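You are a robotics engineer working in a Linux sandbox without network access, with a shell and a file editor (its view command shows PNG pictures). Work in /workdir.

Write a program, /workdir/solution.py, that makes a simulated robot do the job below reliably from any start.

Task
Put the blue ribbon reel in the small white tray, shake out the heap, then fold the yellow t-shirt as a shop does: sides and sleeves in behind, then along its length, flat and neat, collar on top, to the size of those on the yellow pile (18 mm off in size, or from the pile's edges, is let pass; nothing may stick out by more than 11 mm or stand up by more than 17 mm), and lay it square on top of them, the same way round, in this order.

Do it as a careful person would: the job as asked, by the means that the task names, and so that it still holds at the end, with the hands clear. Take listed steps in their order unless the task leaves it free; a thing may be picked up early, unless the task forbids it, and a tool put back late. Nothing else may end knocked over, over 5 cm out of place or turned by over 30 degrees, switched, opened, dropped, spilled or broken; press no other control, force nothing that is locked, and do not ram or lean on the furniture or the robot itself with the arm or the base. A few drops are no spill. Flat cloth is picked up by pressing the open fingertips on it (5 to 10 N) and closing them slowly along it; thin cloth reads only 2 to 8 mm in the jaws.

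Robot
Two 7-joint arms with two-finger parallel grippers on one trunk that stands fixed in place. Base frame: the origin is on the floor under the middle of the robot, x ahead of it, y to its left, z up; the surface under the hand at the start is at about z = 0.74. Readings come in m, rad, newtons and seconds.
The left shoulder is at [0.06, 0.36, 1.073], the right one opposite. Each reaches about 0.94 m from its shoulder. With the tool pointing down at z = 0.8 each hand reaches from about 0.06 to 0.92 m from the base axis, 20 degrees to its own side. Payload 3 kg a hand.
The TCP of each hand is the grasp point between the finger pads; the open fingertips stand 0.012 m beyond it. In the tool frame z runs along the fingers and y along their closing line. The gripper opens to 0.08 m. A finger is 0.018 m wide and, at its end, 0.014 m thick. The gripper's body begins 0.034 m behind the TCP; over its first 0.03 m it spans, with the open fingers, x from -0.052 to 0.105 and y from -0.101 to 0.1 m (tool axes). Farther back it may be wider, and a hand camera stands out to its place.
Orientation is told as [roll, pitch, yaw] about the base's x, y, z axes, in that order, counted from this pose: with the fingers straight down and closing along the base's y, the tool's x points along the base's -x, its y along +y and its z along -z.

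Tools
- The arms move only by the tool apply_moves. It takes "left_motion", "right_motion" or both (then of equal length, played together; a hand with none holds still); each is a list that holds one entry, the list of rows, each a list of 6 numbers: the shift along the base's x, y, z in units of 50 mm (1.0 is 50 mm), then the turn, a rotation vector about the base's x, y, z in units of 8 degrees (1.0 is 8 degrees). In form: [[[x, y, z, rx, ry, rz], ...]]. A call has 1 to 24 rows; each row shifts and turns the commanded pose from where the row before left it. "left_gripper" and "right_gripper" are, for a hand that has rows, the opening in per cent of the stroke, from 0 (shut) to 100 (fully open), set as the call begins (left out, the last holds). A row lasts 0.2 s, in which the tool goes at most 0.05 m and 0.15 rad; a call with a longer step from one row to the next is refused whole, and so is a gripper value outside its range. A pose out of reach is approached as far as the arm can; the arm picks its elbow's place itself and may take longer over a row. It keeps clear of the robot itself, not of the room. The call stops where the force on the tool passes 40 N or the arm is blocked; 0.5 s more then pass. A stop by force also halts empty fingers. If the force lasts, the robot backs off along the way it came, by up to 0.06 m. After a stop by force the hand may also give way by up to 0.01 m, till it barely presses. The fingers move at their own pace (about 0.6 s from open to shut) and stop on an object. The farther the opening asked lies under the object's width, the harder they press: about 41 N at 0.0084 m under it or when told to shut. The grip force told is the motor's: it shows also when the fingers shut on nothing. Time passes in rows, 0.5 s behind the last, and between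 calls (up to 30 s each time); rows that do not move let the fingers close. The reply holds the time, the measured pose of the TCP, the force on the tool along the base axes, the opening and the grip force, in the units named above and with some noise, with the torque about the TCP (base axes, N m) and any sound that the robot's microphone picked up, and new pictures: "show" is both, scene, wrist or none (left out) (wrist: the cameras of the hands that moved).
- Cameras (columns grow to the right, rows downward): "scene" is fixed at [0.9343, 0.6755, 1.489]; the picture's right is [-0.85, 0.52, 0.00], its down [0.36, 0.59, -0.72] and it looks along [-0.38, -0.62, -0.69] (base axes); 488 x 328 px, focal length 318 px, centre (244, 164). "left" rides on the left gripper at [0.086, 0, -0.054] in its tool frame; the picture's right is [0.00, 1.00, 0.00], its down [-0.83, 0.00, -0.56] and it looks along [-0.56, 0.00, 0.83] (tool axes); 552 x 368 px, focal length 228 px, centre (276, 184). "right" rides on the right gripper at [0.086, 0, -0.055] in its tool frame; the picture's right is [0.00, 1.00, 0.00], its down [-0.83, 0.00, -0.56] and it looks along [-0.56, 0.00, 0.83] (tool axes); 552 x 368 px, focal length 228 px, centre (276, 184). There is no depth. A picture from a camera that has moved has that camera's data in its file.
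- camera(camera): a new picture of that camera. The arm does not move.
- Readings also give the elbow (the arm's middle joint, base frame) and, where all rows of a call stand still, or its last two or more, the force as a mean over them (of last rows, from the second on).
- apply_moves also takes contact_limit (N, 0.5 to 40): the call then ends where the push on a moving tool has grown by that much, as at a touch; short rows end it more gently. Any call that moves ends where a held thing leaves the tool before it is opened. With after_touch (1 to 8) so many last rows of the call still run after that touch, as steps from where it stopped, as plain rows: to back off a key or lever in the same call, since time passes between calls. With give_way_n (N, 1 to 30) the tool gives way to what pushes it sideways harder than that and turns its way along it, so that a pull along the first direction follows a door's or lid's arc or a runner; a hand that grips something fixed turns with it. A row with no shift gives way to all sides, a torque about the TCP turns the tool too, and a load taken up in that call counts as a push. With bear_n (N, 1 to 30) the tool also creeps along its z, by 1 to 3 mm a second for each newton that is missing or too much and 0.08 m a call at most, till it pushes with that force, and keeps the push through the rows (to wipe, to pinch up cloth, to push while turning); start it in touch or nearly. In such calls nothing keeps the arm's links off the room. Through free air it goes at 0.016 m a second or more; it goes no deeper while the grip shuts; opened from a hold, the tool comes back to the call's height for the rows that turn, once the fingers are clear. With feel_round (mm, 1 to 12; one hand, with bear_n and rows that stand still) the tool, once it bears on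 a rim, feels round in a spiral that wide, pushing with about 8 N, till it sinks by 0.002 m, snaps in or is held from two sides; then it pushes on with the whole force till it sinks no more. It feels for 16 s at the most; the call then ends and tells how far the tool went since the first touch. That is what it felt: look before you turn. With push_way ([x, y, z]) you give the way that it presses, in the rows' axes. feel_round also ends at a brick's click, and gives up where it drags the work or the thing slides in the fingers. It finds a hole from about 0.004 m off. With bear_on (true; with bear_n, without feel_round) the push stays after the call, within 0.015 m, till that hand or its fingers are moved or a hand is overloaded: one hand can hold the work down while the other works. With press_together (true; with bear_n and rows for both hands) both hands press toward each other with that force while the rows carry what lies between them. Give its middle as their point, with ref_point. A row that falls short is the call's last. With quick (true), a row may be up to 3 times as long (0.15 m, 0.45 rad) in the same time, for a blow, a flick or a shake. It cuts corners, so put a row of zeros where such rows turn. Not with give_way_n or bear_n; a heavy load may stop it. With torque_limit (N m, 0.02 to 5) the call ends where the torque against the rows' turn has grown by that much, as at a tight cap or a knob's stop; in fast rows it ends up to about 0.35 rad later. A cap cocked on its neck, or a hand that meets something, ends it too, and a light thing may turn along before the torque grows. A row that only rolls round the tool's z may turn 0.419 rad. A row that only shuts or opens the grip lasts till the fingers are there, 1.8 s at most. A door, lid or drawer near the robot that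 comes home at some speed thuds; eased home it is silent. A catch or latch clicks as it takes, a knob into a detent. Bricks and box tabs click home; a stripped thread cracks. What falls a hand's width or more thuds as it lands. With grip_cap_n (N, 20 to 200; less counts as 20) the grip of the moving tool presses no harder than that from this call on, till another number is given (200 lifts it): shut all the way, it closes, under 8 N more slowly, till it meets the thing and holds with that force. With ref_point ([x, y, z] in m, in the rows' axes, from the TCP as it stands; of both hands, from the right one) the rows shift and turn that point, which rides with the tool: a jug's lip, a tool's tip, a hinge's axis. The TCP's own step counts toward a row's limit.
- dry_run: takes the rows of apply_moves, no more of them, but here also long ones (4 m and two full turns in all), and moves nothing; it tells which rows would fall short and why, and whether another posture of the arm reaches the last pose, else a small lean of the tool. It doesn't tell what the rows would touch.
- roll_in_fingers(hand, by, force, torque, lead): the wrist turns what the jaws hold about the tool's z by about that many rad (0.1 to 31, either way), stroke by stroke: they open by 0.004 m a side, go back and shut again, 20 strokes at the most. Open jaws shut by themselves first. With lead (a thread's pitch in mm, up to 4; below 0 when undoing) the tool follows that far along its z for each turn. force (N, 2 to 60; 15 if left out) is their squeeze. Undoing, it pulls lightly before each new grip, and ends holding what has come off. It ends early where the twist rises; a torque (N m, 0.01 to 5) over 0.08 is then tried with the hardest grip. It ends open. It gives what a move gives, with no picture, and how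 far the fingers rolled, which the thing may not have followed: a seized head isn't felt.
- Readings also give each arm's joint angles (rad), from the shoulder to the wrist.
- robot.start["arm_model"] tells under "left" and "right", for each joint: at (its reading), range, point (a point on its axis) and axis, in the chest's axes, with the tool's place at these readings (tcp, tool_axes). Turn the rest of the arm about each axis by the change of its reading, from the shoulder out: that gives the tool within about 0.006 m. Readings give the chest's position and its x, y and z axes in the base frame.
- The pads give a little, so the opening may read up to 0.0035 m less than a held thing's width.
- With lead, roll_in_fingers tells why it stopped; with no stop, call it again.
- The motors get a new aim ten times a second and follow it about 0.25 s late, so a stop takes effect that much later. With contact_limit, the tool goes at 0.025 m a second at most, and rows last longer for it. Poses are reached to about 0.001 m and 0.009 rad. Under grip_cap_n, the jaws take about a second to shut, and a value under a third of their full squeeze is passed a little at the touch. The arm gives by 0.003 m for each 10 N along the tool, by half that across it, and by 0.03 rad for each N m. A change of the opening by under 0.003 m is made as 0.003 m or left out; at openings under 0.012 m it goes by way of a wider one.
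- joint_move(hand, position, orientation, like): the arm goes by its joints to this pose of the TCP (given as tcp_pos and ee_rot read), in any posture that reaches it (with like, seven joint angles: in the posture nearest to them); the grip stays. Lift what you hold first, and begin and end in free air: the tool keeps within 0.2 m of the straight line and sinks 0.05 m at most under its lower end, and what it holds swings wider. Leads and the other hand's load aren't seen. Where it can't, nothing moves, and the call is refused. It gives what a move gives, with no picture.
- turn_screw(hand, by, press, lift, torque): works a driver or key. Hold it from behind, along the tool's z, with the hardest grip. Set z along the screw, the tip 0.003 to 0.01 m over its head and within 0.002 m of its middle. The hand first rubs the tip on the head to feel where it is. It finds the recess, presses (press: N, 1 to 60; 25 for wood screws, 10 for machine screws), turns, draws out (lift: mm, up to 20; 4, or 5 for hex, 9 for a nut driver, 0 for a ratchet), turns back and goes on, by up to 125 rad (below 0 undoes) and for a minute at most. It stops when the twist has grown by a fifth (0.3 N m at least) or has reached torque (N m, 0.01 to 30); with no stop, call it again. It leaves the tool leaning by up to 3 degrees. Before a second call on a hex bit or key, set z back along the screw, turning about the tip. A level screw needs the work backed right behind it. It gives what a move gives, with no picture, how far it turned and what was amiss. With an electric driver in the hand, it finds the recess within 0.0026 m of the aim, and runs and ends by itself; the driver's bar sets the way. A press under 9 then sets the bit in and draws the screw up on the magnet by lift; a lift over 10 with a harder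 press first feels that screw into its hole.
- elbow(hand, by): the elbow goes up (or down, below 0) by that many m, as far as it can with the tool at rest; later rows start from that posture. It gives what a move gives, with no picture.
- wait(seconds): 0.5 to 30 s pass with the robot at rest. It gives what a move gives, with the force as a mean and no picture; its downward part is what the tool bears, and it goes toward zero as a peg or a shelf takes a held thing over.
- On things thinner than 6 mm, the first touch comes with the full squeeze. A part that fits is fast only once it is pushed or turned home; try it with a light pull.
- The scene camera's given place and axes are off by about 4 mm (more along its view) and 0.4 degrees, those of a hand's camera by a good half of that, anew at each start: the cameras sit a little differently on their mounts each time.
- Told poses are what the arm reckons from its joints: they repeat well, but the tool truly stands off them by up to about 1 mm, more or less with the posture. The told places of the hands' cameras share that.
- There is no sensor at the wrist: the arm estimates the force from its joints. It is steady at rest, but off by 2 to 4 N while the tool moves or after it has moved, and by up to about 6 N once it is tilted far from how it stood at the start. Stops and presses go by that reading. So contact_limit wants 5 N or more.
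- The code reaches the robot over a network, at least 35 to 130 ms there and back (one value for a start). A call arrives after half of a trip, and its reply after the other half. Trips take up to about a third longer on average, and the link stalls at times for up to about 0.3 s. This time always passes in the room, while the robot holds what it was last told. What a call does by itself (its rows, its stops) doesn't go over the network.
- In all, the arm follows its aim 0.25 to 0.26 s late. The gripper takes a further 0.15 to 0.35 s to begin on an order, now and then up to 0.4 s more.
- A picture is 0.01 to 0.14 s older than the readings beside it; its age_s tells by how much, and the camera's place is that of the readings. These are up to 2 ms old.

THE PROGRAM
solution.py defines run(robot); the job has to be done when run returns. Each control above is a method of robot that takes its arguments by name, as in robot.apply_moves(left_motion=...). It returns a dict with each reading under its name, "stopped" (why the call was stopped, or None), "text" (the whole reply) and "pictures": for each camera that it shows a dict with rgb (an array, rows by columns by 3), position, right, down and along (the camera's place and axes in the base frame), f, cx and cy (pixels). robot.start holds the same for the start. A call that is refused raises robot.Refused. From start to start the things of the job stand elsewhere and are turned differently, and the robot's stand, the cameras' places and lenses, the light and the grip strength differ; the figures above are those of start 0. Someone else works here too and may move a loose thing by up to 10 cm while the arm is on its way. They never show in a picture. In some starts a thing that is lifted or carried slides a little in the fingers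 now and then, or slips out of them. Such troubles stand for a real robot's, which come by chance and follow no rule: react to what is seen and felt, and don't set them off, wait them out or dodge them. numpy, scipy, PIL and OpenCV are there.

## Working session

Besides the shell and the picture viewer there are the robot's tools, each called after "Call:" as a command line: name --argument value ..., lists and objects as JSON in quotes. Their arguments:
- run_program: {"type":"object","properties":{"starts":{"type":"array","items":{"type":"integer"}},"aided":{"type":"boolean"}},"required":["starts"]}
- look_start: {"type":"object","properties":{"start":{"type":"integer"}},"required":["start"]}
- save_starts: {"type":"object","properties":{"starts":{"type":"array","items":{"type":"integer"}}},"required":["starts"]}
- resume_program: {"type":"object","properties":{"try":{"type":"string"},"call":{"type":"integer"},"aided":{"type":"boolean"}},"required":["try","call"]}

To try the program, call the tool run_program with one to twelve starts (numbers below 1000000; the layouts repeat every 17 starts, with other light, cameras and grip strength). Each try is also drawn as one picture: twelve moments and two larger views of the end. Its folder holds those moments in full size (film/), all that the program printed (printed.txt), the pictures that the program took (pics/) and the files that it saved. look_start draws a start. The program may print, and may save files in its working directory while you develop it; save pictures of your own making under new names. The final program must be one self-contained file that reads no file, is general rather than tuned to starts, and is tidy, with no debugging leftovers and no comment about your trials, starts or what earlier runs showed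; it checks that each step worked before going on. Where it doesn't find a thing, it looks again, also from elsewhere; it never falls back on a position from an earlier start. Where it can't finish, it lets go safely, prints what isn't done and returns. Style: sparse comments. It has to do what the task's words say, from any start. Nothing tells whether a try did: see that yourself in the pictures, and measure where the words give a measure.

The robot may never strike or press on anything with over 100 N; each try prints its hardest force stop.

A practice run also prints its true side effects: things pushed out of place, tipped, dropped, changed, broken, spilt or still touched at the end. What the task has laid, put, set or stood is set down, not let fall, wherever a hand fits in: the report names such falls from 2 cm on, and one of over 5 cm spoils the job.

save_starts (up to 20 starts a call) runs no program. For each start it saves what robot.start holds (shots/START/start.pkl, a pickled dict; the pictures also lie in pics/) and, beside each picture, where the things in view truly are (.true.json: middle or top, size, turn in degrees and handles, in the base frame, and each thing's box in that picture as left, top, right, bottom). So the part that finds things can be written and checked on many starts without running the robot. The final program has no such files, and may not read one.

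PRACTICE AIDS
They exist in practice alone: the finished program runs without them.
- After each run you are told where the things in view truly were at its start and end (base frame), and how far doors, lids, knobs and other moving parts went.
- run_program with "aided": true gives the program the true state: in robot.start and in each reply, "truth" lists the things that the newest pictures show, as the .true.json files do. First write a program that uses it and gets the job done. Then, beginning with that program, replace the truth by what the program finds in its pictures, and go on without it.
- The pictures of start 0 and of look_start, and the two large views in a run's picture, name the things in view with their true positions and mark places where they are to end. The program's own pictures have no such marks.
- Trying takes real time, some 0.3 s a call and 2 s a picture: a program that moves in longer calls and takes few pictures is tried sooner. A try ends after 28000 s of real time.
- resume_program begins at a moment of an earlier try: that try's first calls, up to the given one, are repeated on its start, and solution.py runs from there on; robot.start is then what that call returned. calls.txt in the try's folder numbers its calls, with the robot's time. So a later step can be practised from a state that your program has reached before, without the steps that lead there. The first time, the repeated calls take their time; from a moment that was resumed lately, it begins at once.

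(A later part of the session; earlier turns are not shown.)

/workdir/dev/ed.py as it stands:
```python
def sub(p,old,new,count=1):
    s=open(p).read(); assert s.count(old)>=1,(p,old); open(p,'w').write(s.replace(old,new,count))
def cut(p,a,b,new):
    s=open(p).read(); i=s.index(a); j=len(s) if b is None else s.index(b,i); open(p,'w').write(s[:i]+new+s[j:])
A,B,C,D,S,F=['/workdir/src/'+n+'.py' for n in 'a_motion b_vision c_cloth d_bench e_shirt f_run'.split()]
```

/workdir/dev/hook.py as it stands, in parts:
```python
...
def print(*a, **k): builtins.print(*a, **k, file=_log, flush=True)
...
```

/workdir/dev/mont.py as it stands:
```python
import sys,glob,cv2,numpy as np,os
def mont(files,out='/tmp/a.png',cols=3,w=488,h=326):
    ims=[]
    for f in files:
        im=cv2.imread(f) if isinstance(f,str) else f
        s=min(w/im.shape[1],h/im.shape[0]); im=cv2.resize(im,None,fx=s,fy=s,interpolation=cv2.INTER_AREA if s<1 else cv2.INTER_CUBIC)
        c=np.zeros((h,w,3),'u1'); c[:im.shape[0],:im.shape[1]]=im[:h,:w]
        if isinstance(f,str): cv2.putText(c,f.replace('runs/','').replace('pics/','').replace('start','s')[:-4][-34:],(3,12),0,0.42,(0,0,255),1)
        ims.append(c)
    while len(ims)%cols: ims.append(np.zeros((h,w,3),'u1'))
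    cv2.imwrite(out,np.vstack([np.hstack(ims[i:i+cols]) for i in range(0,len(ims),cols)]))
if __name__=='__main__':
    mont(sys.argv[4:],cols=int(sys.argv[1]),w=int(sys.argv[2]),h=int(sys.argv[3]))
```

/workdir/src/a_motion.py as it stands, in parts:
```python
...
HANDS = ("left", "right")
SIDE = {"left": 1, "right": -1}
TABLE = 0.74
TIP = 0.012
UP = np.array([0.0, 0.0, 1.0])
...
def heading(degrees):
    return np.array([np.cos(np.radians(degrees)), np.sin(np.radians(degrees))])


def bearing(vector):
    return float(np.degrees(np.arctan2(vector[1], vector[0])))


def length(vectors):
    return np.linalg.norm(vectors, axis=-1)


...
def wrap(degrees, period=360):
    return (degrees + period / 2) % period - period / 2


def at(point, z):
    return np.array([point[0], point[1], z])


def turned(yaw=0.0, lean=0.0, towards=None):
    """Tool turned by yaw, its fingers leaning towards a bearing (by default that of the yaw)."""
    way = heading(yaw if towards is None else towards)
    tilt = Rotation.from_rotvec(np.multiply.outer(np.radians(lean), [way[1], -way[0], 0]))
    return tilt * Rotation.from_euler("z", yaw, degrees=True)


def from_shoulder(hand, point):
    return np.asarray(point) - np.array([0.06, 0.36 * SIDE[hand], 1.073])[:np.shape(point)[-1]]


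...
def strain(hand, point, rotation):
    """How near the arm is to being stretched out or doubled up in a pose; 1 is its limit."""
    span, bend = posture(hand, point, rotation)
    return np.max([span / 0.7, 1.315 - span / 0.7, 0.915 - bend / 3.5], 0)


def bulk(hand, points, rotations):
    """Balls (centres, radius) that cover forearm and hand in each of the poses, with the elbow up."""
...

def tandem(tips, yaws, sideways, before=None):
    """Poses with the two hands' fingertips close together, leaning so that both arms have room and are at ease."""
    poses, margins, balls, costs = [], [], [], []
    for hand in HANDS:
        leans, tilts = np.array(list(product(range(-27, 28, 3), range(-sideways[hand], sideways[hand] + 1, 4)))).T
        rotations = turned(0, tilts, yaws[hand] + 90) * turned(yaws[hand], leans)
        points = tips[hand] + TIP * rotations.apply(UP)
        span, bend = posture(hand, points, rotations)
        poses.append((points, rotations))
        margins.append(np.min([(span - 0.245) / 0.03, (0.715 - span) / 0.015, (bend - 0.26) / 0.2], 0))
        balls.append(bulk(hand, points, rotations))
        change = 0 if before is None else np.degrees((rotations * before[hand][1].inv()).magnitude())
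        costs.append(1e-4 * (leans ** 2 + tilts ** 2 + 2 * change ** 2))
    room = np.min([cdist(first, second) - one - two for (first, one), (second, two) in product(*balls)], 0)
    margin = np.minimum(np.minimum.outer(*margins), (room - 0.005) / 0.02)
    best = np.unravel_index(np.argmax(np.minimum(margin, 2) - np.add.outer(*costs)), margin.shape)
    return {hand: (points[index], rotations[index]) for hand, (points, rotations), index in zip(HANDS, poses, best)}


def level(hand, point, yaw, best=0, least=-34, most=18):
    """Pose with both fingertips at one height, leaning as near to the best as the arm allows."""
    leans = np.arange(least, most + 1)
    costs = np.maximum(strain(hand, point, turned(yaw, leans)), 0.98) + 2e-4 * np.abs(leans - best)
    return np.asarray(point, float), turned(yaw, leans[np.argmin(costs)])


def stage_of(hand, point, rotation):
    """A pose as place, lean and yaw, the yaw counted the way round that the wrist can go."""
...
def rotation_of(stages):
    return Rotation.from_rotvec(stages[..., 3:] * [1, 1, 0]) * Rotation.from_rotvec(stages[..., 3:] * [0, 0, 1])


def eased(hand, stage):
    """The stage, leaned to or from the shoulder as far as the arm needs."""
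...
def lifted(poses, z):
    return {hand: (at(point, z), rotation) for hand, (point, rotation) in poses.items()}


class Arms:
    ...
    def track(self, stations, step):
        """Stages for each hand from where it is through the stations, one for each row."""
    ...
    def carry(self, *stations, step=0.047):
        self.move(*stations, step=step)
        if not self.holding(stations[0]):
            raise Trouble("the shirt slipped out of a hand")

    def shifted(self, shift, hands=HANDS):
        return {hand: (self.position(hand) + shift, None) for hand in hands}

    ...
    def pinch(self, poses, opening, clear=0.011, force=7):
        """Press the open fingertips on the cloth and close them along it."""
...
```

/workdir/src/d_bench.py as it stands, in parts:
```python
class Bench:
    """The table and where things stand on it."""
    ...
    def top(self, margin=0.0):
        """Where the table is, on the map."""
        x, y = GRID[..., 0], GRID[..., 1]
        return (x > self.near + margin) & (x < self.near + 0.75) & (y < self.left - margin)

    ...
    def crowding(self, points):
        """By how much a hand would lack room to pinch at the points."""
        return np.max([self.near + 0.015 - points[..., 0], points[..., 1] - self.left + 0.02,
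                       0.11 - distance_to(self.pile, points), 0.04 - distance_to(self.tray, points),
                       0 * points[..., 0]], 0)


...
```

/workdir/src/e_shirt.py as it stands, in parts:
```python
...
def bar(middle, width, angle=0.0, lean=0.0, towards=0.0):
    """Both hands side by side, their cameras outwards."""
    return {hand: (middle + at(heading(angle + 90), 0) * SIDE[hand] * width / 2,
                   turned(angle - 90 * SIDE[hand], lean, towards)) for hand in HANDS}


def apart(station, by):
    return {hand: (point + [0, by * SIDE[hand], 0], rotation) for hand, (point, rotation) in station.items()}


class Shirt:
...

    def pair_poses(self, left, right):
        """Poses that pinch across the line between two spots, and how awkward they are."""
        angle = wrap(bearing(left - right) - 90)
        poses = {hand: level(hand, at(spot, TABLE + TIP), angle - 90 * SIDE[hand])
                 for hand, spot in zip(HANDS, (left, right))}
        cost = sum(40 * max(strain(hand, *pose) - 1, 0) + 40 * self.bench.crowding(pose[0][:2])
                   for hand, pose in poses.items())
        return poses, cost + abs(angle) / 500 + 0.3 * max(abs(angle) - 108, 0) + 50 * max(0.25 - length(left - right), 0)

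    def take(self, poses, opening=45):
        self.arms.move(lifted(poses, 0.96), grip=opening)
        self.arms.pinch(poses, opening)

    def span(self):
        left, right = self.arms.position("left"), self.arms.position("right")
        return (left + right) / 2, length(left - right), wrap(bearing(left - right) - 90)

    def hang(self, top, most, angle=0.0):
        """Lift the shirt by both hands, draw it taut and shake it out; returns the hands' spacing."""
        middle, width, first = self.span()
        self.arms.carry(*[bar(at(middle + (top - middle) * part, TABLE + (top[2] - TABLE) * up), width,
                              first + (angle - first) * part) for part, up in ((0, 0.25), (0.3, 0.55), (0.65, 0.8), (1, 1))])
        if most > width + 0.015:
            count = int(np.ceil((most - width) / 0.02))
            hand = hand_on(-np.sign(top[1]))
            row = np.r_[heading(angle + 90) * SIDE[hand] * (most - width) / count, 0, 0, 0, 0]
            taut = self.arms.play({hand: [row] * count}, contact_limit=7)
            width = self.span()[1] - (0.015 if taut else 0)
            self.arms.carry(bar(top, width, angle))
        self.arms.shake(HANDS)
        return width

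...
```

View /tmp/a.png

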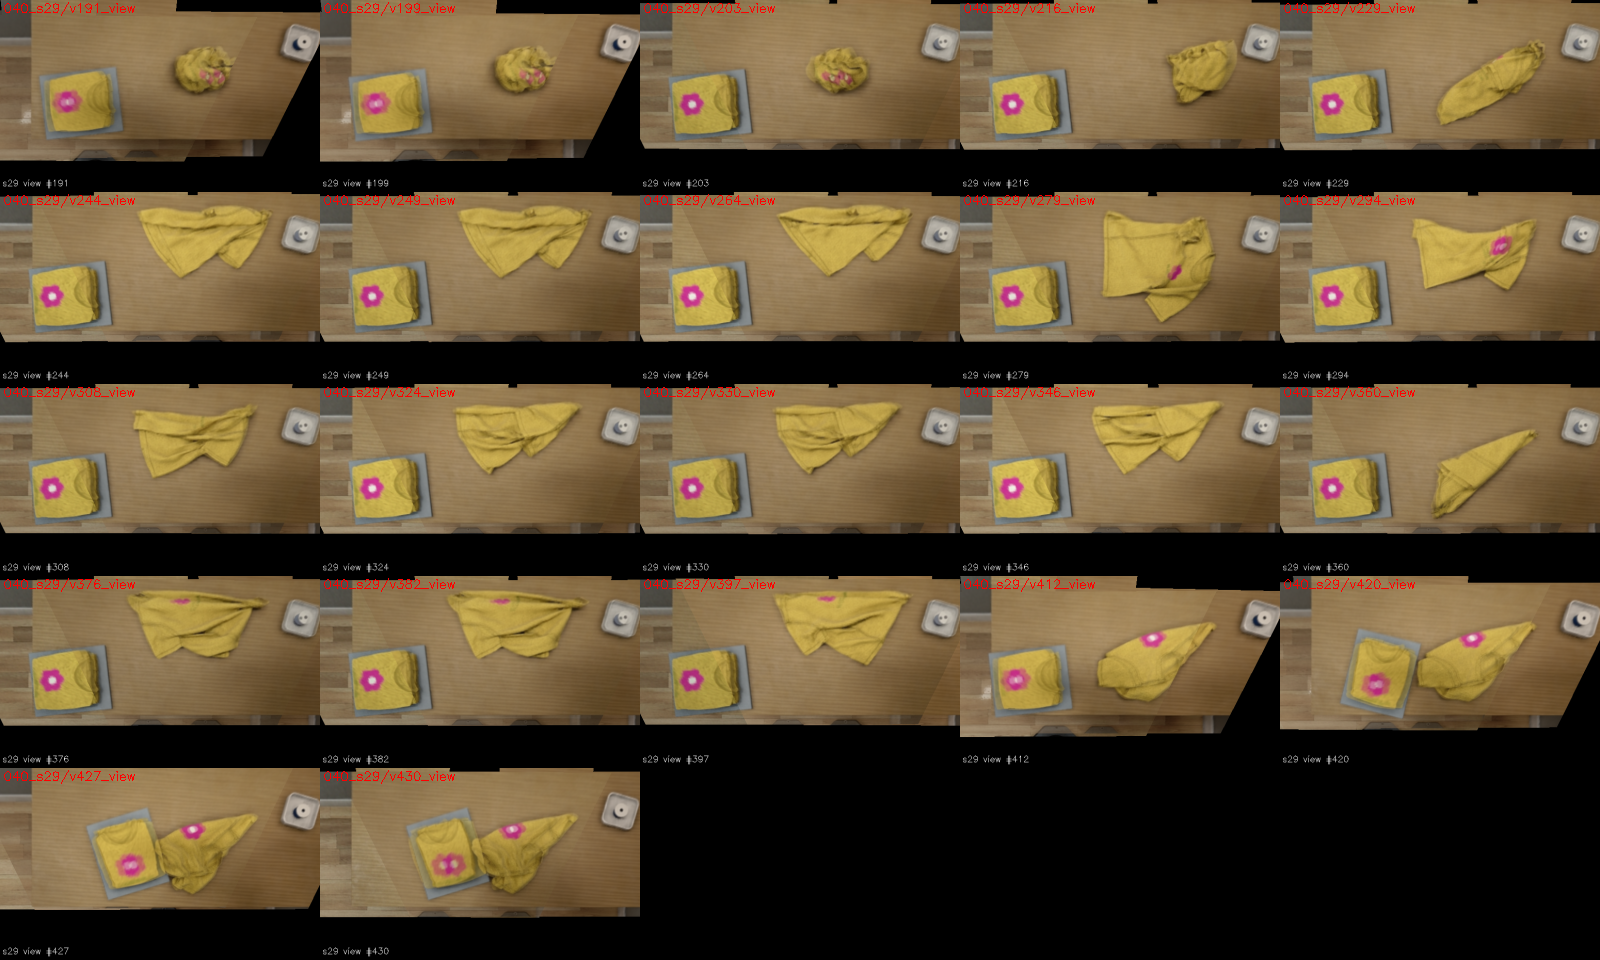

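```bash
cd /workdir; for r in runs/0[23][0-9]_* runs/040*; do [ -f $r/log.txt ] && n=$(grep -c 'work_on' $r/log.txt) && [ $n -gt 1 ] && { echo "== $r"; grep 'work_on\|fit_shirt\|best_hold\|> spread \|> trail\|fold_near\|again' $r/log.txt | sed 's/real.*//; s/, 0.752\],R)/]/g; s/mask//g' | cut -c1-120; }; done | head -230; ls runs/040_start29/pics | head -8
```

```text
== runs/030_start0
> work_on (0.039) (0.000) 
Shaking the shirt out again: a pinch came up empty
> work_on (0.037) (0.000) 
> trail left 
> work_on (0.071) (0.000) 
> spread {left:([0.746, 0.374],right:([0.474, 0.007]} 0.620 0.440 
> work_on (0.128) (0.000) 
= fit_shirt Lie([0.711, 0.152],-8.2,m0.62,ov0.708)
= best_hold (0.112,({left:([0.524, 0.334],right:([0.474, 0.031]},0.311,0.460))
> spread {left:([0.524, 0.334],right:([0.474, 0.031]} 0.311 0.460 
> work_on (0.158) (0.004) 
= fit_shirt Lie([0.592, 0.158],179.6,m0.72,ov0.904)
= best_hold (0.065,({left:([0.398, 0.052],right:([0.798, 0.057]},0.420,0.370))
> spread {left:([0.398, 0.052],right:([0.798, 0.057]} 0.420 0.370 
> work_on (0.126) (0.000) 
= fit_shirt Lie([0.633, 0.162],93.1,m0.55,ov0.717)
= best_hold (0.031,({left:([0.534, 0.348],right:([0.548, -0.055]},0.420,0.370))
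> spread {left:([0.534, 0.348],right:([0.548, -0.055]} 0.420 0.370 
> work_on (0.137) (0.000) 
= fit_shirt Lie([0.62, 0.149],90.7,m0.57,ov0.758)
= best_hold (0.021,({left:([0.515, 0.351],right:([0.525, -0.072]},0.420,0.370))
> spread {left:([0.515, 0.351],right:([0.525, -0.072]} 0.420 0.370 
> work_on (0.137) (0.000) 
= fit_shirt Lie([0.623, 0.161],89.0,m0.59,ov0.752)
= best_hold (0.005,({left:([0.525, 0.369],right:([0.521, -0.058]},0.420,0.370))
> spread {left:([0.525, 0.369],right:([0.521, -0.058]} 0.420 0.370 
> work_on (0.136) (0.000) 
= fit_shirt Lie([0.622, 0.154],89.1,m0.60,ov0.761)
= best_hold (0.010,({left:([0.525, 0.356],right:([0.521, -0.066]},0.420,0.370))
> spread {left:([0.525, 0.356],right:([0.521, -0.066]} 0.420 0.370 
> work_on (0.132) (0.000) 
= fit_shirt Lie([0.627, 0.163],87.6,m0.59,ov0.741)
= best_hold (0.011,({left:([0.532, 0.366],right:([0.522, -0.056]},0.420,0.370))
> spread {left:([0.532, 0.366],right:([0.522, -0.056]} 0.420 0.370 
> work_on (0.132) (0.000) 
= fit_shirt Lie([0.627, 0.156],87.9,m0.60,ov0.747)
= best_hold (0.011,({left:([0.532, 0.357],right:([0.522, -0.064]},0.420,0.370))
> spread {left:([0.532, 0.357],right:([0.522, -0.064]} 0.420 0.370 
> work_on (0.130) (0.000) 
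= fit_shirt Lie([0.632, 0.163],86.3,m0.58,ov0.738)
= best_hold (0.037,({left:([0.546, 0.373],right:([0.521, -0.05]},0.420,0.370))
> spread {left:([0.546, 0.373],right:([0.521, -0.05]} 0.420 0.370 
> work_on (0.128) (0.000) 
= fit_shirt Lie([0.634, 0.153],86.0,m0.58,ov0.724)
= best_hold (0.021,({left:([0.537, 0.352],right:([0.519, -0.06]},0.420,0.370))
> spread {left:([0.537, 0.352],right:([0.519, -0.06]} 0.420 0.370 
> work_on (0.125) (0.000) 
= fit_shirt Lie([0.636, 0.167],84.7,m0.54,ov0.712)
= best_hold (0.052,({left:([0.545, 0.374],right:([0.52, -0.043]},0.420,0.370))
> spread {left:([0.545, 0.374],right:([0.52, -0.043]} 0.420 0.370 
> work_on (0.125) (0.001) 
= fit_shirt Lie([0.64, 0.148],82.9,m0.51,ov0.700)
= best_hold (0.027,({left:([0.549, 0.352],right:([0.514, -0.057]},0.420,0.370))
> spread {left:([0.549, 0.352],right:([0.514, -0.057]} 0.420 0.370 
> work_on (0.122) (0.000) 
= fit_shirt Lie([0.641, 0.166],85.0,m0.49,ov0.691)
= best_hold (0.041,({left:([0.543, 0.364],right:([0.523, -0.045]},0.420,0.370))
> spread {left:([0.543, 0.364],right:([0.523, -0.045]} 0.420 0.370 
== runs/030_start12
Trying the heap again: a pinch came up empty
Trying the heap again: a pinch came up empty
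Trying the heap again: a pinch came up empty
Trying the heap again: a pinch came up empty
Trying the mat again: a move was stopped: stopped in row 8 (left hand): the force on the tool passed its limit at 40 N (
> work_on (0.041) (0.002) 
Shaking the shirt out again: the left hand did not arrive
> work_on (0.041) (0.001) 
Shaking the shirt out again: the left hand did not arrive
> work_on (0.041) (0.001) 
Shaking the shirt out again: the left hand did not arrive
> work_on (0.041) (0.001) 
Shaking the shirt out again: the left hand did not arrive
> work_on (0.041) (0.001) 
Shaking the shirt out again: the left hand did not arrive
> work_on (0.041) (0.001) 
Shaking the shirt out again: the left hand did not arrive
> work_on (0.041) (0.002) 
Shaking the shirt out again: the left hand did not arrive
> work_on (0.041) (0.001) 
Shaking the shirt out again: the left hand did not arrive
> work_on (0.041) (0.001) 
Shaking the shirt out again: the left hand did not arrive
> work_on (0.041) (0.002) 
Shaking the shirt out again: the left hand did not arrive
> work_on (0.041) (0.002) 
Shaking the shirt out again: the left hand did not arrive
> work_on (0.041) (0.001) 
Shaking the shirt out again: the left hand did not arrive
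> work_on (0.041) (0.001) 
Shaking the shirt out again: the left hand did not arrive
> work_on (0.041) (0.002) 
Shaking the shirt out again: the left hand did not arrive
> work_on (0.041) (0.002) 
Shaking the shirt out again: the left hand did not arrive
> work_on (0.041) (0.001) 
Shaking the shirt out again: the left hand did not arrive
== runs/031_start0
> work_on (0.039) (0.000) 
> trail left 
> work_on (0.068) (0.000) 
> spread {left:([0.758, 0.374],right:([0.557, -0.033]} 0.620 0.440 
> work_on (0.125) (0.000) 
= fit_shirt Lie([0.719, 0.166],0.7,m0.55,ov0.695)
= best_hold (0.087,({left:([0.513, 0.316],right:([0.502, 0.006]},0.311,0.460))
> spread {left:([0.513, 0.316],right:([0.502, 0.006]} 0.311 0.460 
> work_on (0.163) (0.004) 
= fit_shirt Lie([0.598, 0.153],-178.9,m0.78,ov0.927)
> fold_near_side {left:([0.397, 0.049],right:([0.794, 0.057]} 0.420 
= fit_shirt Lie([0.465, 0.185],89.3,m0.93,ov0.959)
Trying the mat again: a move was stopped: stopped in row 3 (right hand): the force on the tool passed its limit at 40 N 
== runs/033_start5
Trying the mat again: a move was stopped: stopped in row 10 (left hand): the force on the tool passed its limit at 40 N 
Trying the mat again: a move was stopped: stopped in row 5 (left hand): the force on the tool passed its limit at 40 N (
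> work_on (0.036) (0.000) 
> trail left 
> work_on (0.070) (0.000) 
> spread {left:([0.757, 0.384],right:([0.437, 0.053]} 0.620 0.440 
> work_on (0.109) (0.002) 
= fit_shirt Lie([0.751, 0.153],137.8,m0.47,ov0.606)
= best_hold (0.482,({left:([0.539, 0.215],right:([0.782, -0.119]},0.429,0.390))
> spread {left:([0.539, 0.215],right:([0.782, -0.119]} 0.429 0.390 
> work_on (0.124) (0.000) 
= fit_shirt Lie([0.636, 0.182],82.7,m0.41,ov0.701)
= best_hold (0.674,({left:([0.556, 0.393],right:([0.514, -0.039]},0.420,0.370))
> spread {left:([0.556, 0.393],right:([0.514, -0.039]} 0.420 0.370 
> work_on (0.142) (0.000) 
= fit_shirt Lie([0.589, 0.181],77.9,m0.63,ov0.799)
> fold_near_side {left:([0.533, 0.393],right:([0.449, -0.019]} 0.420 
= fit_shirt Lie([0.487, 0.161],91.8,m0.98,ov0.961)
== runs/035_start1
> work_on (0.041) (0.000) 
> trail left 
> work_on (0.066) (0.000) 
> spread {left:([0.756, 0.379],right:([0.534, -0.024]} 0.620 0.440 
> work_on (0.132) (0.000) 
= fit_shirt Lie([0.764, 0.145],-8.3,m0.58,ov0.721)
= best_hold (0.126,({left:([0.579, 0.327],right:([0.528, 0.022]},0.311,0.460))
> spread {left:([0.579, 0.327],right:([0.528, 0.022]} 0.311 0.460 
> work_on (0.159) (0.004) 
= fit_shirt Lie([0.638, 0.154],-178.1,m0.67,ov0.905)
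= best_hold (0.144,({left:([0.436, 0.05],right:([0.833, 0.008]},0.429,0.390))
> spread {left:([0.436, 0.05],right:([0.833, 0.008]} 0.429 0.390 
> work_on (0.139) (0.000) 
= fit_shirt Lie([0.68, 0.183],87.0,m0.47,ov0.784)
> spread {left:([0.609, 0.371],right:([0.572, -0.018]} 0.420 0.370 
> work_on (0.135) (0.000) 
= fit_shirt Lie([0.685, 0.145],89.9,m0.58,ov0.753)
> fold_near_side {left:([0.583, 0.346],right:([0.584, -0.079]} 0.420 
= fit_shirt Lie([0.529, 0.143],84.3,m0.92,ov0.946)
Shaking the shirt out again: the first side is not folded neatly
> work_on (0.138) (0.004) 
= fit_shirt Lie([0.528, 0.143],84.1,m0.57,ov0.756)
= best_hold (0.013,({left:([0.651, 0.34],right:([0.599, -0.087]},0.420,0.370))
> spread {left:([0.651, 0.34],right:([0.599, -0.087]} 0.420 0.370 
> work_on (0.141) (0.004) 
= fit_shirt Lie([0.664, 0.154],90.1,m0.59,ov0.776)
> fold_near_side {left:([0.565, 0.361],right:([0.564, -0.073]} 0.420 
= fit_shirt Lie([0.527, 0.144],83.0,m0.91,ov0.951)
== runs/035_start12
> work_on (0.029) (0.000) 
> trail right 
> work_on (0.048) (0.001) 
> spread {left:([0.537, 0.014],right:([0.744, -0.368]} 0.620 0.440 
> work_on (0.115) (0.001) 
= fit_shirt Lie([0.796, -0.129],4.7,m0.47,ov0.602)
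= best_hold (0.153,({left:([0.574, 0.001],right:([0.597, -0.297]},0.311,0.460))
> spread {left:([0.574, 0.001],right:([0.597, -0.297]} 0.311 0.460 
> work_on (0.157) (0.000) 
= fit_shirt Lie([0.613, -0.154],179.7,m0.63,ov0.883)
= best_hold (0.156,({left:([0.833, 0.003],right:([0.431, -0.068]},0.429,0.390))
> spread {left:([0.833, 0.003],right:([0.431, -0.068]} 0.429 0.390 
> work_on (0.143) (0.000) 
= fit_shirt Lie([0.734, -0.183],-80.8,m0.61,ov0.812)
> spread {left:([0.599, 0.006],right:([0.678, -0.392]} 0.420 0.370 
> work_on (0.139) (0.000) 
= fit_shirt Lie([0.724, -0.148],-89.0,m0.58,ov0.756)
> fold_near_side {left:([0.623, 0.074],right:([0.64, -0.359]} 0.420 
= fit_shirt Lie([0.583, -0.144],-84.1,m0.92,ov0.952)
Shaking the shirt out again: the shirt does not lie face up
> work_on (0.140) (0.000) 
= fit_shirt Lie([0.583, -0.144],-84.8,m0.60,ov0.769)
= best_hold (0.007,({left:([0.661, 0.085],right:([0.696, -0.341]},0.420,0.370))
> spread {left:([0.661, 0.085],right:([0.696, -0.341]} 0.420 0.370 
> work_on (0.146) (0.000) 
= fit_shirt Lie([0.708, -0.155],-89.3,m0.59,ov0.787)
> spread {left:([0.61, 0.072],right:([0.619, -0.366]} 0.420 0.370 
> work_on (0.142) (0.000) 
= fit_shirt Lie([0.726, -0.158],-88.6,m0.59,ov0.768)
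> fold_near_side {left:([0.622, 0.064],right:([0.635, -0.371]} 0.420 
= fit_shirt Lie([0.576, -0.138],-83.4,m0.90,ov0.935)
== runs/040_start29
Trying the reel again: the reel was lost from sight
> work_on (0.027) (0.000) 
> trail right 
> work_on (0.054) (0.003) 
> spread {left:([0.516, 0.021],right:([0.745, -0.364]} 0.620 0.440 
> work_on (0.122) (0.002) 
= fit_shirt Lie([0.765, -0.173],5.9,m0.57,ov0.676)
= best_hold (0.098,False,({left:([0.531, -0.043],right:([0.566, -0.344]},0.311,0.460))
> spread {left:([0.531, -0.043],right:([0.566, -0.344]} 0.311 0.460 
> work_on (0.164) (0.000) 
= fit_shirt Lie([0.624, -0.153],179.0,m0.82,ov0.928)
= best_hold (0.327,True,({left:([0.839, -0.001],right:([0.423, -0.056]},0.433,0.390))
> spread {left:([0.839, -0.001],right:([0.423, -0.056]} 0.433 0.390 
> work_on (0.134) (0.000) 
= fit_shirt Lie([0.738, -0.177],-86.0,m0.59,ov0.756)
> fold_near_side {left:([0.631, 0.032],right:([0.672, -0.38]} 0.424 
= fit_shirt Lie([0.583, -0.136],-84.5,m0.94,ov0.965)
Folding the shirt again: the shirt does not lie square on the pile
Trying the mat again: a move was stopped: stopped in row 4 (right hand): the force on the tool passed its limit at 40 N 
> work_on (0.026) (0.000) 
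> trail right 
> work_on (0.038) (0.000) 
> trail right 
> work_on (0.056) (0.000) 
> spread {left:([0.478, -0.038],right:([0.747, -0.381]} 0.620 0.440 
> work_on (0.092) (0.000) 
= fit_shirt Lie([0.803, -0.231],147.9,m0.33,ov0.513)
= best_hold (2.243,True,({left:([0.533, -0.152],right:([0.843, -0.417]},0.433,0.390))
> spread {left:([0.846, 0.037],right:([0.632, -0.102]} 0.620 0.440 
Shaking the shirt out again: a move was stopped: stopped in row 20 (left hand): the arm was blocked (arm near the other 
> work_on (0.092) (0.000) 
= fit_shirt Lie([0.803, -0.23],147.3,m0.33,ov0.514)
= best_hold (2.241,True,({left:([0.537, -0.148],right:([0.841, -0.418]},0.433,0.390))
> spread {left:([0.843, 0.038],right:([0.826, -0.413]} 0.620 0.440 
> work_on (0.088) (0.000) 
= fit_shirt Lie([0.884, -0.199],-48.5,m0.29,ov0.440)
= best_hold (0.841,True,({left:([0.635, -0.134],right:([0.744, -0.368]},0.343,0.440))
> spread {left:([0.635, -0.134],right:([0.744, -0.368]} 0.343 0.440 
000_left.json
000_left.png
000_right.json
000_right.png
000_scene.json
000_scene.png
003_left.json
003_left.png
```

```bash
cd /workdir; python3 - <<'EOF'
exec(open('/workdir/dev/ed.py').read())
cut(A,"def turned(","def from_shoulder",'''def turned(yaw=0.0, lean=0.0, towards=None):
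    """Tool turned by yaw, its fingers leaning towards a bearing (by default that of the yaw)."""
    towards = yaw if towards is None else towards
    return Rotation.from_euler("ZYZ", np.stack(np.broadcast_arrays(towards, -lean, yaw - towards), -1), degrees=True)


''')
EOF
cat > dev/room.py <<'EOF'
exec(open('/workdir/dev/off.py').read())
def room(st):
    balls=[bulk(h,np.array([st[h][0]]),Rotation.concatenate([st[h][1]])) for h in HANDS]
    return min(length(a[0]-b[0])-r-s for (a,r),(b,s) in product(*balls))
if __name__=='__main__':
  seen=set()
  for f in sorted(glob.glob('/workdir/runs/0[34]*/log.txt')):
    L=[l for l in open(f) if not l.startswith(('  #','TRUE','= pile'))]
    for l,n in zip(L,L[1:]):
        m=re.match(r'> (spread|fold_near_side) \{left:\((\[.*?\]),R\),right:\((\[.*?\]),R\)',l)
        if not m: continue
        a,b=np.array(eval(m[2])),np.array(eval(m[3])); angle=wrap(bearing(a-b)-90)
        st={h:level(h,p,angle-90*SIDE[h]) for h,p in zip(HANDS,(a,b))}
        r=room(st); r2=room({h:(lambda s:(s[:3],rotation_of(s)))(eased(h,stage_of(h,at(p,0.96),R))) for h,(p,R) in st.items()})
        if min(r,r2)<0.09 or 'again' in n: print(f[14:25],a[:2],b[:2],'w %.2f angle %d room %.3f %.3f'%(length(a-b),angle,r,r2),[round(float(strain(h,*st[h])),2) for h in HANDS],[int(np.degrees(np.arccos(st[h][1].apply(UP)[2]))) for h in HANDS],n[:110].strip() if 'again' in n else '')
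EOF
python3 dev/room.py; grep -B4 'arm near\|did not arrive' runs/040_start29/log.txt | grep '  #' | cut -c1-250
```

```text
030_start0/ [0.398 0.052] [0.798 0.057] w 0.40 angle 90 room 0.054 0.033 [0.8, 0.99] [0, 34] 
031_start0/ [0.397 0.049] [0.794 0.057] w 0.40 angle 91 room 0.052 0.031 [0.8, 0.99] [0, 34] 
035_start1/ [0.436 0.05 ] [0.833 0.008] w 0.40 angle 83 room 0.063 0.044 [0.78, 1.01] [0, 34] 
035_start12 [0.833 0.003] [ 0.431 -0.068] w 0.41 angle -79 room 0.083 0.057 [1.0, 0.79] [34, 0] 
040_start29 [ 0.839 -0.001] [ 0.423 -0.056] w 0.42 angle -82 room 0.077 0.054 [1.01, 0.79] [34, 0] 
040_start29 [0.846 0.037] [ 0.632 -0.102] w 0.26 angle -56 room -0.008 -0.017 [1.03, 0.79] [34, 0] Shaking the shirt out again: a move was stopped: stopped in row 20 (left hand): the arm was blocked (arm near
040_start29 [ 0.635 -0.134] [ 0.744 -0.368] w 0.26 angle 24 room 0.076 0.078 [0.97, 0.87] [0, 0] 
040_start29 [0.825 0.055] [ 0.617 -0.055] w 0.24 angle -62 room -0.013 -0.027 [0.99, 0.8] [34, 0] Shaking the shirt out again: the left hand did not arrive
040_start29 [0.845 0.083] [ 0.644 -0.02 ] w 0.23 angle -62 room -0.025 -0.037 [0.99, 0.85] [34, 0] Shaking the shirt out again: a move was stopped: stopped in row 18 (left hand): the arm was blocked (arm near
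  #245 t=569.7 left_gr=50.0 right_g=50.0 l [0.825, 0.04, 0.981] [8, 31, -133] F[-0.8, 2.3, -2.4] g0.0395 r [0.629, -0.12, 0.981] [0, 1, 30] F[1.6, -0.1, 1.2] g0.0400 stopped in row 20 (left hand): the arm was blocked (arm near the other arm); the com
  #325 t=771.9 left_gr=50.0 right_g=50.0 l [0.797, 0.056, 0.99] [9, 28, -132] F[-0.6, 1.2, 0.3] g0.0400 r [0.613, -0.091, 0.991] [1, 1, 24] F[3.6, -0.8, 1.3] g0.0398  left hand out of reach, approached as far as the arm can: row 19 (row 19: the arm w
  #377 t=897.2 left_gr=50.0 right_g=50.0 l [0.786, 0.077, 1.018] [13, 21, -117] F[-1.4, 2.6, -0.9] g0.0400 r [0.629, -0.094, 1.018] [1, 3, 21] F[2.5, 0.7, 0.6] g0.0400 stopped in row 18 (left hand): the arm was blocked (arm near the other arm); the c
```

```bash
cd /workdir; python3 - <<'EOF'
exec(open('/workdir/dev/ed.py').read())
sub(A,'''def tandem(''','''def room_between(first, second):
    """The least gap between two arms, for every pairing of their poses."""
    return np.min([cdist(one, two) - radius - second_radius for (one, radius), (two, second_radius) in product(first, second)], 0)


def tandem(''')
sub(A,'''    room = np.min([cdist(first, second) - one - two for (first, one), (second, two) in product(*balls)], 0)
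    margin = np.minimum(np.minimum.outer(*margins), (room - 0.005) / 0.02)''','''    margin = np.minimum(np.minimum.outer(*margins), (room_between(*balls) - 0.005) / 0.02)''')
cut(S,"    def pair_poses(","    def take(",'''    def pair_poses(self, left, right):
        """Poses that pinch two spots, across the line between them if the arms have room, and how awkward they are."""
        angle, twists = wrap(bearing(left - right) - 90), np.arange(-80, 81, 20)
        poses, costs, balls = [], [], []
        for hand, spot in zip(HANDS, (left, right)):
            point, yaws = at(spot, TABLE + TIP), angle - 90 * SIDE[hand] + twists
            rotations = Rotation.concatenate([level(hand, point, yaw)[1] for yaw in yaws])
            poses.append((point, rotations))
            balls.append(bulk(hand, np.tile(point, (len(yaws), 1)), rotations))
            costs.append(40 * np.maximum(strain(hand, point, rotations) - 1, 0) + 40 * self.bench.crowding(spot)
                         + np.abs(twists) / 40 + 0.3 * np.maximum(np.abs(yaws + 40 * SIDE[hand]) - 158, 0))
        cost = np.add.outer(*costs) + 100 * np.maximum(0.04 - room_between(*balls), 0)
        best = np.unravel_index(cost.argmin(), cost.shape)
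        awkward = cost[best] + abs(angle) / 500 + 0.3 * max(abs(angle) - 108, 0) + 50 * max(0.23 - length(left - right), 0)
        return {hand: (point, rotations[index]) for hand, (point, rotations), index in zip(HANDS, poses, best)}, awkward

''')
EOF
cat > dev/room2.py <<'EOF'
__name__='x'; exec(open('/workdir/dev/room.py').read())
class FA(Arms):
    def __init__(s): s.p={}; s.log=[]
    def position(s,h): return s.p[h][0]
    def rotation(s,h): return s.p[h][1]
    def holding(s,h): return True
    def play(s,*a,**k): return None
    def move(s,*st,grip=None,step=0.047):
        tr=s.track(st,step); n=len(next(iter(tr.values())))
        for i in range(n):
            for h in tr: s.p[h]=(tr[h][i][:3],rotation_of(tr[h][i]))
            s.log.append((room(s.p),max(float(strain(h,*s.p[h])) for h in HANDS)))
class M: side=-1; zone=-0.15
for a,b in (([0.846,0.037],[0.632,-0.102]),([0.825,0.055],[0.617,-0.055]),([0.845,0.083],[0.644,-0.02]),([0.398,0.052],[0.798,0.057]),([0.436,0.05],[0.833,0.008]),([0.839,-0.001],[0.423,-0.056]),([0.635,-0.134],[0.744,-0.368]),([0.6,0],[0.6,-0.23]),([0.5,-0.2],[0.75,-0.36]),([0.55,-0.3],[0.8,-0.37]),([0.75,0.38],[0.52,0.27]),([0.52,0.0],[0.75,-0.1])):
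    arms=FA(); bench=Bench(arms); bench.crowding=lambda p:0; sh=Shirt(bench,M)
    t=time.time(); poses,c=sh.pair_poses(np.array(a),np.array(b)); t=time.time()-t
    ang=wrap(bearing(np.array(a)-b)-90)
    arms.p={h:(np.array([0.57,M.zone+0.2*SIDE[h],1.22]),turned(0,-10)) for h in HANDS}
    arms.move(lifted(poses,0.96)); arms.move(poses); l1=np.array(arms.log); arms.log=[]
    sh.hang(np.array([0.47,M.zone,TABLE+0.51]),0.2); l2=np.array(arms.log)
    print(a,b,'ang %d cost %.2f'%(ang,c),[int(round(np.degrees(stage_of(h,*poses[h])[5])-(ang-90*SIDE[h]))) for h in HANDS],'room %.3f | take %.3f %.2f hang %.3f@%d %.2f  t%.2f'%(room(poses),l1[:,0].min(),l1[:,1].max(),l2[:,0].min(),l2[:,0].argmin(),l2[:,1].max(),t))
EOF
python3 dev/room2.py
```

```text
[0.846, 0.037] [0.632, -0.102] ang -56 cost 1.49 [-20, 20] room 0.037 | take 0.020 0.98 hang 0.031@3 0.98  t0.01
[0.825, 0.055] [0.617, -0.055] ang -62 cost 2.72 [80, 0] room 0.054 | take 0.032 0.98 hang 0.026@11 0.98  t0.01
[0.845, 0.083] [0.644, -0.02] ang -62 cost 3.56 [80, 0] room 0.044 | take 0.024 0.98 hang 0.010@11 0.98  t0.01
[0.398, 0.052] [0.798, 0.057] ang 90 cost 0.18 [0, 0] room 0.054 | take 0.033 0.98 hang 0.036@2 0.98  t0.00
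[0.436, 0.05] [0.833, 0.008] ang 83 cost 0.41 [0, 0] room 0.063 | take 0.043 0.98 hang 0.052@3 0.98  t0.01
[0.839, -0.001] [0.423, -0.056] ang -82 cost 0.58 [0, 0] room 0.077 | take 0.054 0.98 hang 0.071@4 0.98  t0.00
[0.635, -0.134] [0.744, -0.368] ang 24 cost 0.05 [0, 0] room 0.076 | take 0.076 0.97 hang 0.076@0 0.97  t0.00
[0.6, 0] [0.6, -0.23] ang 0 cost 0.00 [0, 0] room 0.091 | take 0.091 0.93 hang 0.091@0 0.88  t0.00
[0.5, -0.2] [0.75, -0.36] ang 57 cost 0.11 [0, 0] room 0.052 | take 0.020 0.93 hang 0.038@3 0.91  t0.00
[0.55, -0.3] [0.8, -0.37] ang 74 cost 0.18 [0, 0] room 0.062 | take -0.004 0.98 hang -0.019@6 0.98  t0.00
[0.75, 0.38] [0.52, 0.27] ang -64 cost 0.47 [0, 0] room 0.037 | take -0.009 0.98 hang -0.007@4 0.98  t0.01
[0.52, 0.0] [0.75, -0.1] ang 66 cost 1.45 [0, 0] room 0.027 | take 0.020 0.94 hang 0.022@3 0.94  t0.01
```

```bash
cd /workdir; cat > dev/room3.py <<'EOF'
exec(open('/workdir/dev/room2.py').read().split("for a,b in")[0])
FA.grip=lambda *a,**k:None
class St(dict):
    def __getitem__(s,k): return [0,0,9]
FA.state=St()
rng=np.random.default_rng(1); res=[]
while len(res)<int(sys.argv[1]):
    side=rng.choice([-1,1]); M.side=side; M.zone=0.15*side
    far=np.array([rng.uniform(0.7,0.85),M.zone+rng.choice([-1,1])*rng.uniform(0.15,0.28)])
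    ang=180+np.sign(far[1]-M.zone)*rng.uniform(-5,70); nearp=far+heading(ang)*rng.uniform(0.22,0.4)
    if nearp[0]<0.36: continue
    arms=FA(); bench=Bench(arms); bench.crowding=lambda p:0; sh=Shirt(bench,M)
    (poses,c),(a,b)=min(((sh.pair_poses(*p),p) for p in ((far,nearp),(nearp,far))),key=lambda t:t[0][1])
    if c>4: res.append((c,9,9)); continue
    ang=wrap(bearing(np.array(a)-b)-90)
    arms.p={h:(np.array([0.57,M.zone+0.2*SIDE[h],1.22]),turned(0,-10)) for h in HANDS}
    sh.take(poses); l1=np.array(arms.log); arms.log=[]
    sh.hang(np.array([0.47,M.zone,TABLE+0.51]),0.2); l2=np.array(arms.log)
    res.append((c,l1[:,0].min(),l2[:,0].min()))
    if min(res[-1][1:])<0.005: print(a.round(2),b.round(2),'w %.2f ang %d cost %.2f'%(length(a-b),ang,c),[int(round(np.degrees(stage_of(h,*poses[h])[5])-(ang-90*SIDE[h]))) for h in HANDS],'room %.3f | take %.3f@%d/%d hang %.3f@%d'%(room(poses),l1[:,0].min(),l1[:,0].argmin(),len(l1),l2[:,0].min(),l2[:,0].argmin()))
res=np.array(res); print('too awkward',(res[:,0]>4).mean(),'>3',(res[:,0]>3).mean(),'take<0',(res[:,1]<0).mean(),'hang<0',(res[:,2]<0).mean())
EOF
python3 dev/room3.py 120
```

```text
[ 0.46 -0.3 ] [ 0.72 -0.35] w 0.27 ang 79 cost 0.16 [0, 0] room 0.063 | take -0.018@18/31 hang -0.004@6
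[0.71 0.37] [0.5  0.26] w 0.23 ang -60 cost 3.37 [0, 0] room 0.007 | take -0.030@20/29 hang -0.012@3
[0.82 0.02] [ 0.67 -0.18] w 0.25 ang -34 cost 1.02 [-20, 0] room 0.045 | take -0.006@24/29 hang 0.046@0
[ 0.57 -0.21] [ 0.82 -0.32] w 0.28 ang 66 cost 3.35 [0, 0] room 0.008 | take -0.028@21/30 hang -0.012@3
[0.75 0.38] [0.49 0.27] w 0.29 ang -66 cost 0.13 [0, 0] room 0.042 | take -0.012@21/30 hang 0.016@4
[ 0.5  -0.34] [ 0.76 -0.36] w 0.26 ang 85 cost 0.80 [-20, 0] room 0.076 | take -0.008@19/32 hang -0.017@8
[0.74 0.32] [0.49 0.32] w 0.25 ang -91 cost 0.33 [0, 0] room 0.076 | take -0.021@17/33 hang -0.024@7
[ 0.41 -0.25] [ 0.7  -0.31] w 0.29 ang 78 cost 0.16 [0, 0] room 0.067 | take -0.006@20/31 hang 0.021@5
[ 0.46 -0.36] [ 0.83 -0.34] w 0.37 ang 93 cost 1.21 [-40, 0] room 0.079 | take -0.005@25/33 hang 0.007@8
[0.75 0.4 ] [0.5 0.4] w 0.25 ang -90 cost 3.90 [0, 40] room 0.063 | take -0.012@19/35 hang -0.027@13
[ 0.44 -0.15] [ 0.72 -0.13] w 0.29 ang 94 cost 0.19 [0, 0] room 0.044 | take -0.029@21/33 hang 0.004@4
[ 0.56 -0.31] [ 0.8  -0.31] w 0.23 ang 89 cost 1.29 [-40, 0] room 0.041 | take -0.025@22/33 hang -0.043@10
[ 0.52 -0.33] [ 0.79 -0.4 ] w 0.27 ang 74 cost 1.01 [-20, 0] room 0.077 | take 0.008@19/31 hang -0.008@6
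[ 0.57 -0.26] [ 0.76 -0.38] w 0.23 ang 57 cost 0.69 [0, 0] room 0.036 | take 0.007@20/29 hang -0.012@4
[0.73 0.38] [0.49 0.39] w 0.24 ang -92 cost 3.08 [0, -80] room 0.042 | take 0.016@22/33 hang -0.038@18
[0.73 0.1 ] [ 0.85 -0.09] w 0.23 ang 29 cost 1.11 [0, 40] room 0.045 | take -0.000@26/31 hang 0.041@0
[0.84 0.31] [0.56 0.19] w 0.30 ang -66 cost 2.13 [80, 0] room 0.053 | take 0.022@12/20 hang -0.002@11
[0.49 0.05] [0.76 0.03] w 0.27 ang 86 cost 2.72 [0, -80] room 0.039 | take 0.013@8/23 hang -0.007@11
[ 0.55 -0.18] [ 0.83 -0.32] w 0.32 ang 63 cost 1.34 [0, 0] room 0.028 | take 0.001@20/29 hang 0.017@3
[ 0.51 -0.37] [ 0.79 -0.39] w 0.28 ang 85 cost 2.72 [-20, 0] room 0.063 | take -0.013@18/32 hang -0.018@9
[0.82 0.37] [0.59 0.32] w 0.24 ang -78 cost 2.82 [0, 20] room 0.034 | take -0.010@20/31 hang -0.029@8
[0.75 0.33] [0.52 0.29] w 0.23 ang -81 cost 0.16 [0, 0] room 0.066 | take -0.013@20/32 hang -0.034@6
[ 0.56 -0.23] [ 0.78 -0.37] w 0.26 ang 57 cost 1.62 [60, 0] room 0.052 | take -0.008@19/29 hang -0.003@9
[0.53 0.08] [ 0.8  -0.03] w 0.29 ang 68 cost 0.14 [0, 0] room 0.041 | take 0.004@25/30 hang 0.032@1
too awkward 0.05 >3 0.1 take<0 0.14166666666666666 hang<0 0.13333333333333333
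```

```bash
cd /workdir; python3 - <<'EOF'
exec(open('/workdir/dev/ed.py').read())
cut(S,"    def pair_poses(","    def span(",'''    def pair_poses(self, left, right):
        """Poses that pinch two spots, across the line between them if the arms have room, and how awkward they are."""
        angle = wrap(bearing(left - right) - 90)
        twists, leans = np.array(list(product(range(-60, 61, 20), (0, 18)))).T
        poses, costs, low, high = [], [], [], []
        for hand, spot in zip(HANDS, (left, right)):
            point, yaws = at(spot, TABLE + TIP), angle - 90 * SIDE[hand] + twists
            rotations = Rotation.concatenate([level(hand, point, *choice)[1] for choice in zip(yaws, leans)])
            above = np.array([eased(hand, stage_of(hand, point + 0.12 * turn.apply(UP), turn)) for turn in rotations])
            poses.append((point, rotations))
            low.append(bulk(hand, np.tile(point, (len(yaws), 1)), rotations))
            high.append(bulk(hand, above[:, :3], rotation_of(above)))
            costs.append(40 * np.maximum(strain(hand, point, rotations) - 1, 0) + 40 * self.bench.crowding(spot)
                         + np.abs(twists) / 50 + leans / 100 + 0.3 * np.maximum(np.abs(yaws + 40 * SIDE[hand]) - 158, 0))
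        room = np.minimum(room_between(*low), room_between(*high))
        cost = np.add.outer(*costs) + 100 * np.maximum(0.025 - room, 0)
        best = np.unravel_index(cost.argmin(), cost.shape)
        awkward = cost[best] + abs(angle) / 500 + 0.3 * max(abs(angle) - 108, 0) + 50 * max(0.23 - length(left - right), 0)
        return {hand: (point, rotations[index]) for hand, (point, rotations), index in zip(HANDS, poses, best)}, awkward

    def take(self, poses, opening=45):
        self.arms.move(apart(lifted(poses, 0.96), 0.04), grip=opening)
        self.arms.pinch(poses, opening)

''')
sub(S,'''        self.arms.carry(*[bar(at(middle + (top - middle) * part, TABLE + (top[2] - TABLE) * up), width,
                              first + (angle - first) * part) for part, up in ((0, 0.25), (0.3, 0.55), (0.65, 0.8), (1, 1))])''',
'''        self.arms.carry(self.arms.shifted(0.09 * UP),
                        *[bar(at(middle + (top - middle) * part, TABLE + (top[2] - TABLE) * up), width,
                              first + (angle - first) * part) for part, up in ((0.4, 0.55), (0.7, 0.8), (1, 1))])''')
EOF
time python3 dev/room3.py 120; python3 dev/room2.py
```

```text
[0.74 0.32] [0.49 0.32] w 0.25 ang -91 cost 0.33 [0, 0] room 0.076 | take 0.003@20/33 hang -0.004@7
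[ 0.6  -0.07] [ 0.84 -0.08] w 0.24 ang 86 cost 3.77 [-40, 20] room 0.003 | take 0.005@34/35 hang 0.002@2
[0.75 0.4 ] [0.5 0.4] w 0.25 ang -90 cost 3.70 [0, 40] room 0.063 | take 0.012@21/35 hang -0.006@10
[ 0.56 -0.31] [ 0.8  -0.31] w 0.23 ang 89 cost 1.09 [-40, 0] room 0.041 | take 0.008@24/33 hang -0.010@6
[0.73 0.38] [0.49 0.39] w 0.24 ang -92 cost 2.89 [0, 40] room 0.070 | take 0.012@21/33 hang -0.013@8
[ 0.53 -0.14] [ 0.78 -0.12] w 0.25 ang 94 cost 0.37 [0, 0] room 0.039 | take 0.008@24/33 hang -0.000@4
[0.75 0.33] [0.52 0.29] w 0.23 ang -81 cost 0.16 [0, 0] room 0.066 | take 0.020@21/32 hang -0.007@5
too awkward 0.016666666666666666 >3 0.03333333333333333 take<0 0.0 hang<0 0.05
[0.846, 0.037] [0.632, -0.102] ang -56 cost 0.75 [-20, 0] room 0.033 | take 0.017 0.98 hang 0.046@3 0.98  t0.02
[0.825, 0.055] [0.617, -0.055] ang -62 cost 1.10 [-40, 0] room 0.035 | take 0.034 0.98 hang 0.034@2 0.98  t0.02
[0.845, 0.083] [0.644, -0.02] ang -62 cost 1.49 [-20, 20] room 0.023 | take 0.011 0.98 hang 0.019@2 0.98  t0.02
[0.398, 0.052] [0.798, 0.057] ang 90 cost 0.18 [0, 0] room 0.054 | take 0.033 0.98 hang 0.060@2 0.98  t0.02
[0.436, 0.05] [0.833, 0.008] ang 83 cost 0.41 [0, 0] room 0.063 | take 0.043 0.98 hang 0.083@3 0.98  t0.02
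[0.839, -0.001] [0.423, -0.056] ang -82 cost 0.56 [-20, 0] room 0.082 | take 0.068 0.98 hang 0.099@3 0.98  t0.02
[0.635, -0.134] [0.744, -0.368] ang 24 cost 0.05 [0, 0] room 0.076 | take 0.076 0.97 hang 0.076@0 0.97  t0.02
[0.6, 0] [0.6, -0.23] ang 0 cost 0.00 [0, 0] room 0.091 | take 0.091 0.93 hang 0.091@0 0.88  t0.02
[0.5, -0.2] [0.75, -0.36] ang 57 cost 0.11 [0, 0] room 0.052 | take 0.020 0.93 hang 0.041@2 0.91  t0.02
[0.55, -0.3] [0.8, -0.37] ang 74 cost 0.18 [0, 0] room 0.062 | take -0.004 0.98 hang 0.020@6 0.98  t0.02
[0.75, 0.38] [0.52, 0.27] ang -64 cost 0.31 [0, 0] room 0.085 | take 0.030 0.94 hang 0.045@5 0.94  t0.02
[0.52, 0.0] [0.75, -0.1] ang 66 cost 0.31 [0, 0] room 0.048 | take 0.037 0.98 hang 0.043@2 0.98  t0.02
real	0m19.892s
user	0m19.833s
sys	0m0.065s
```

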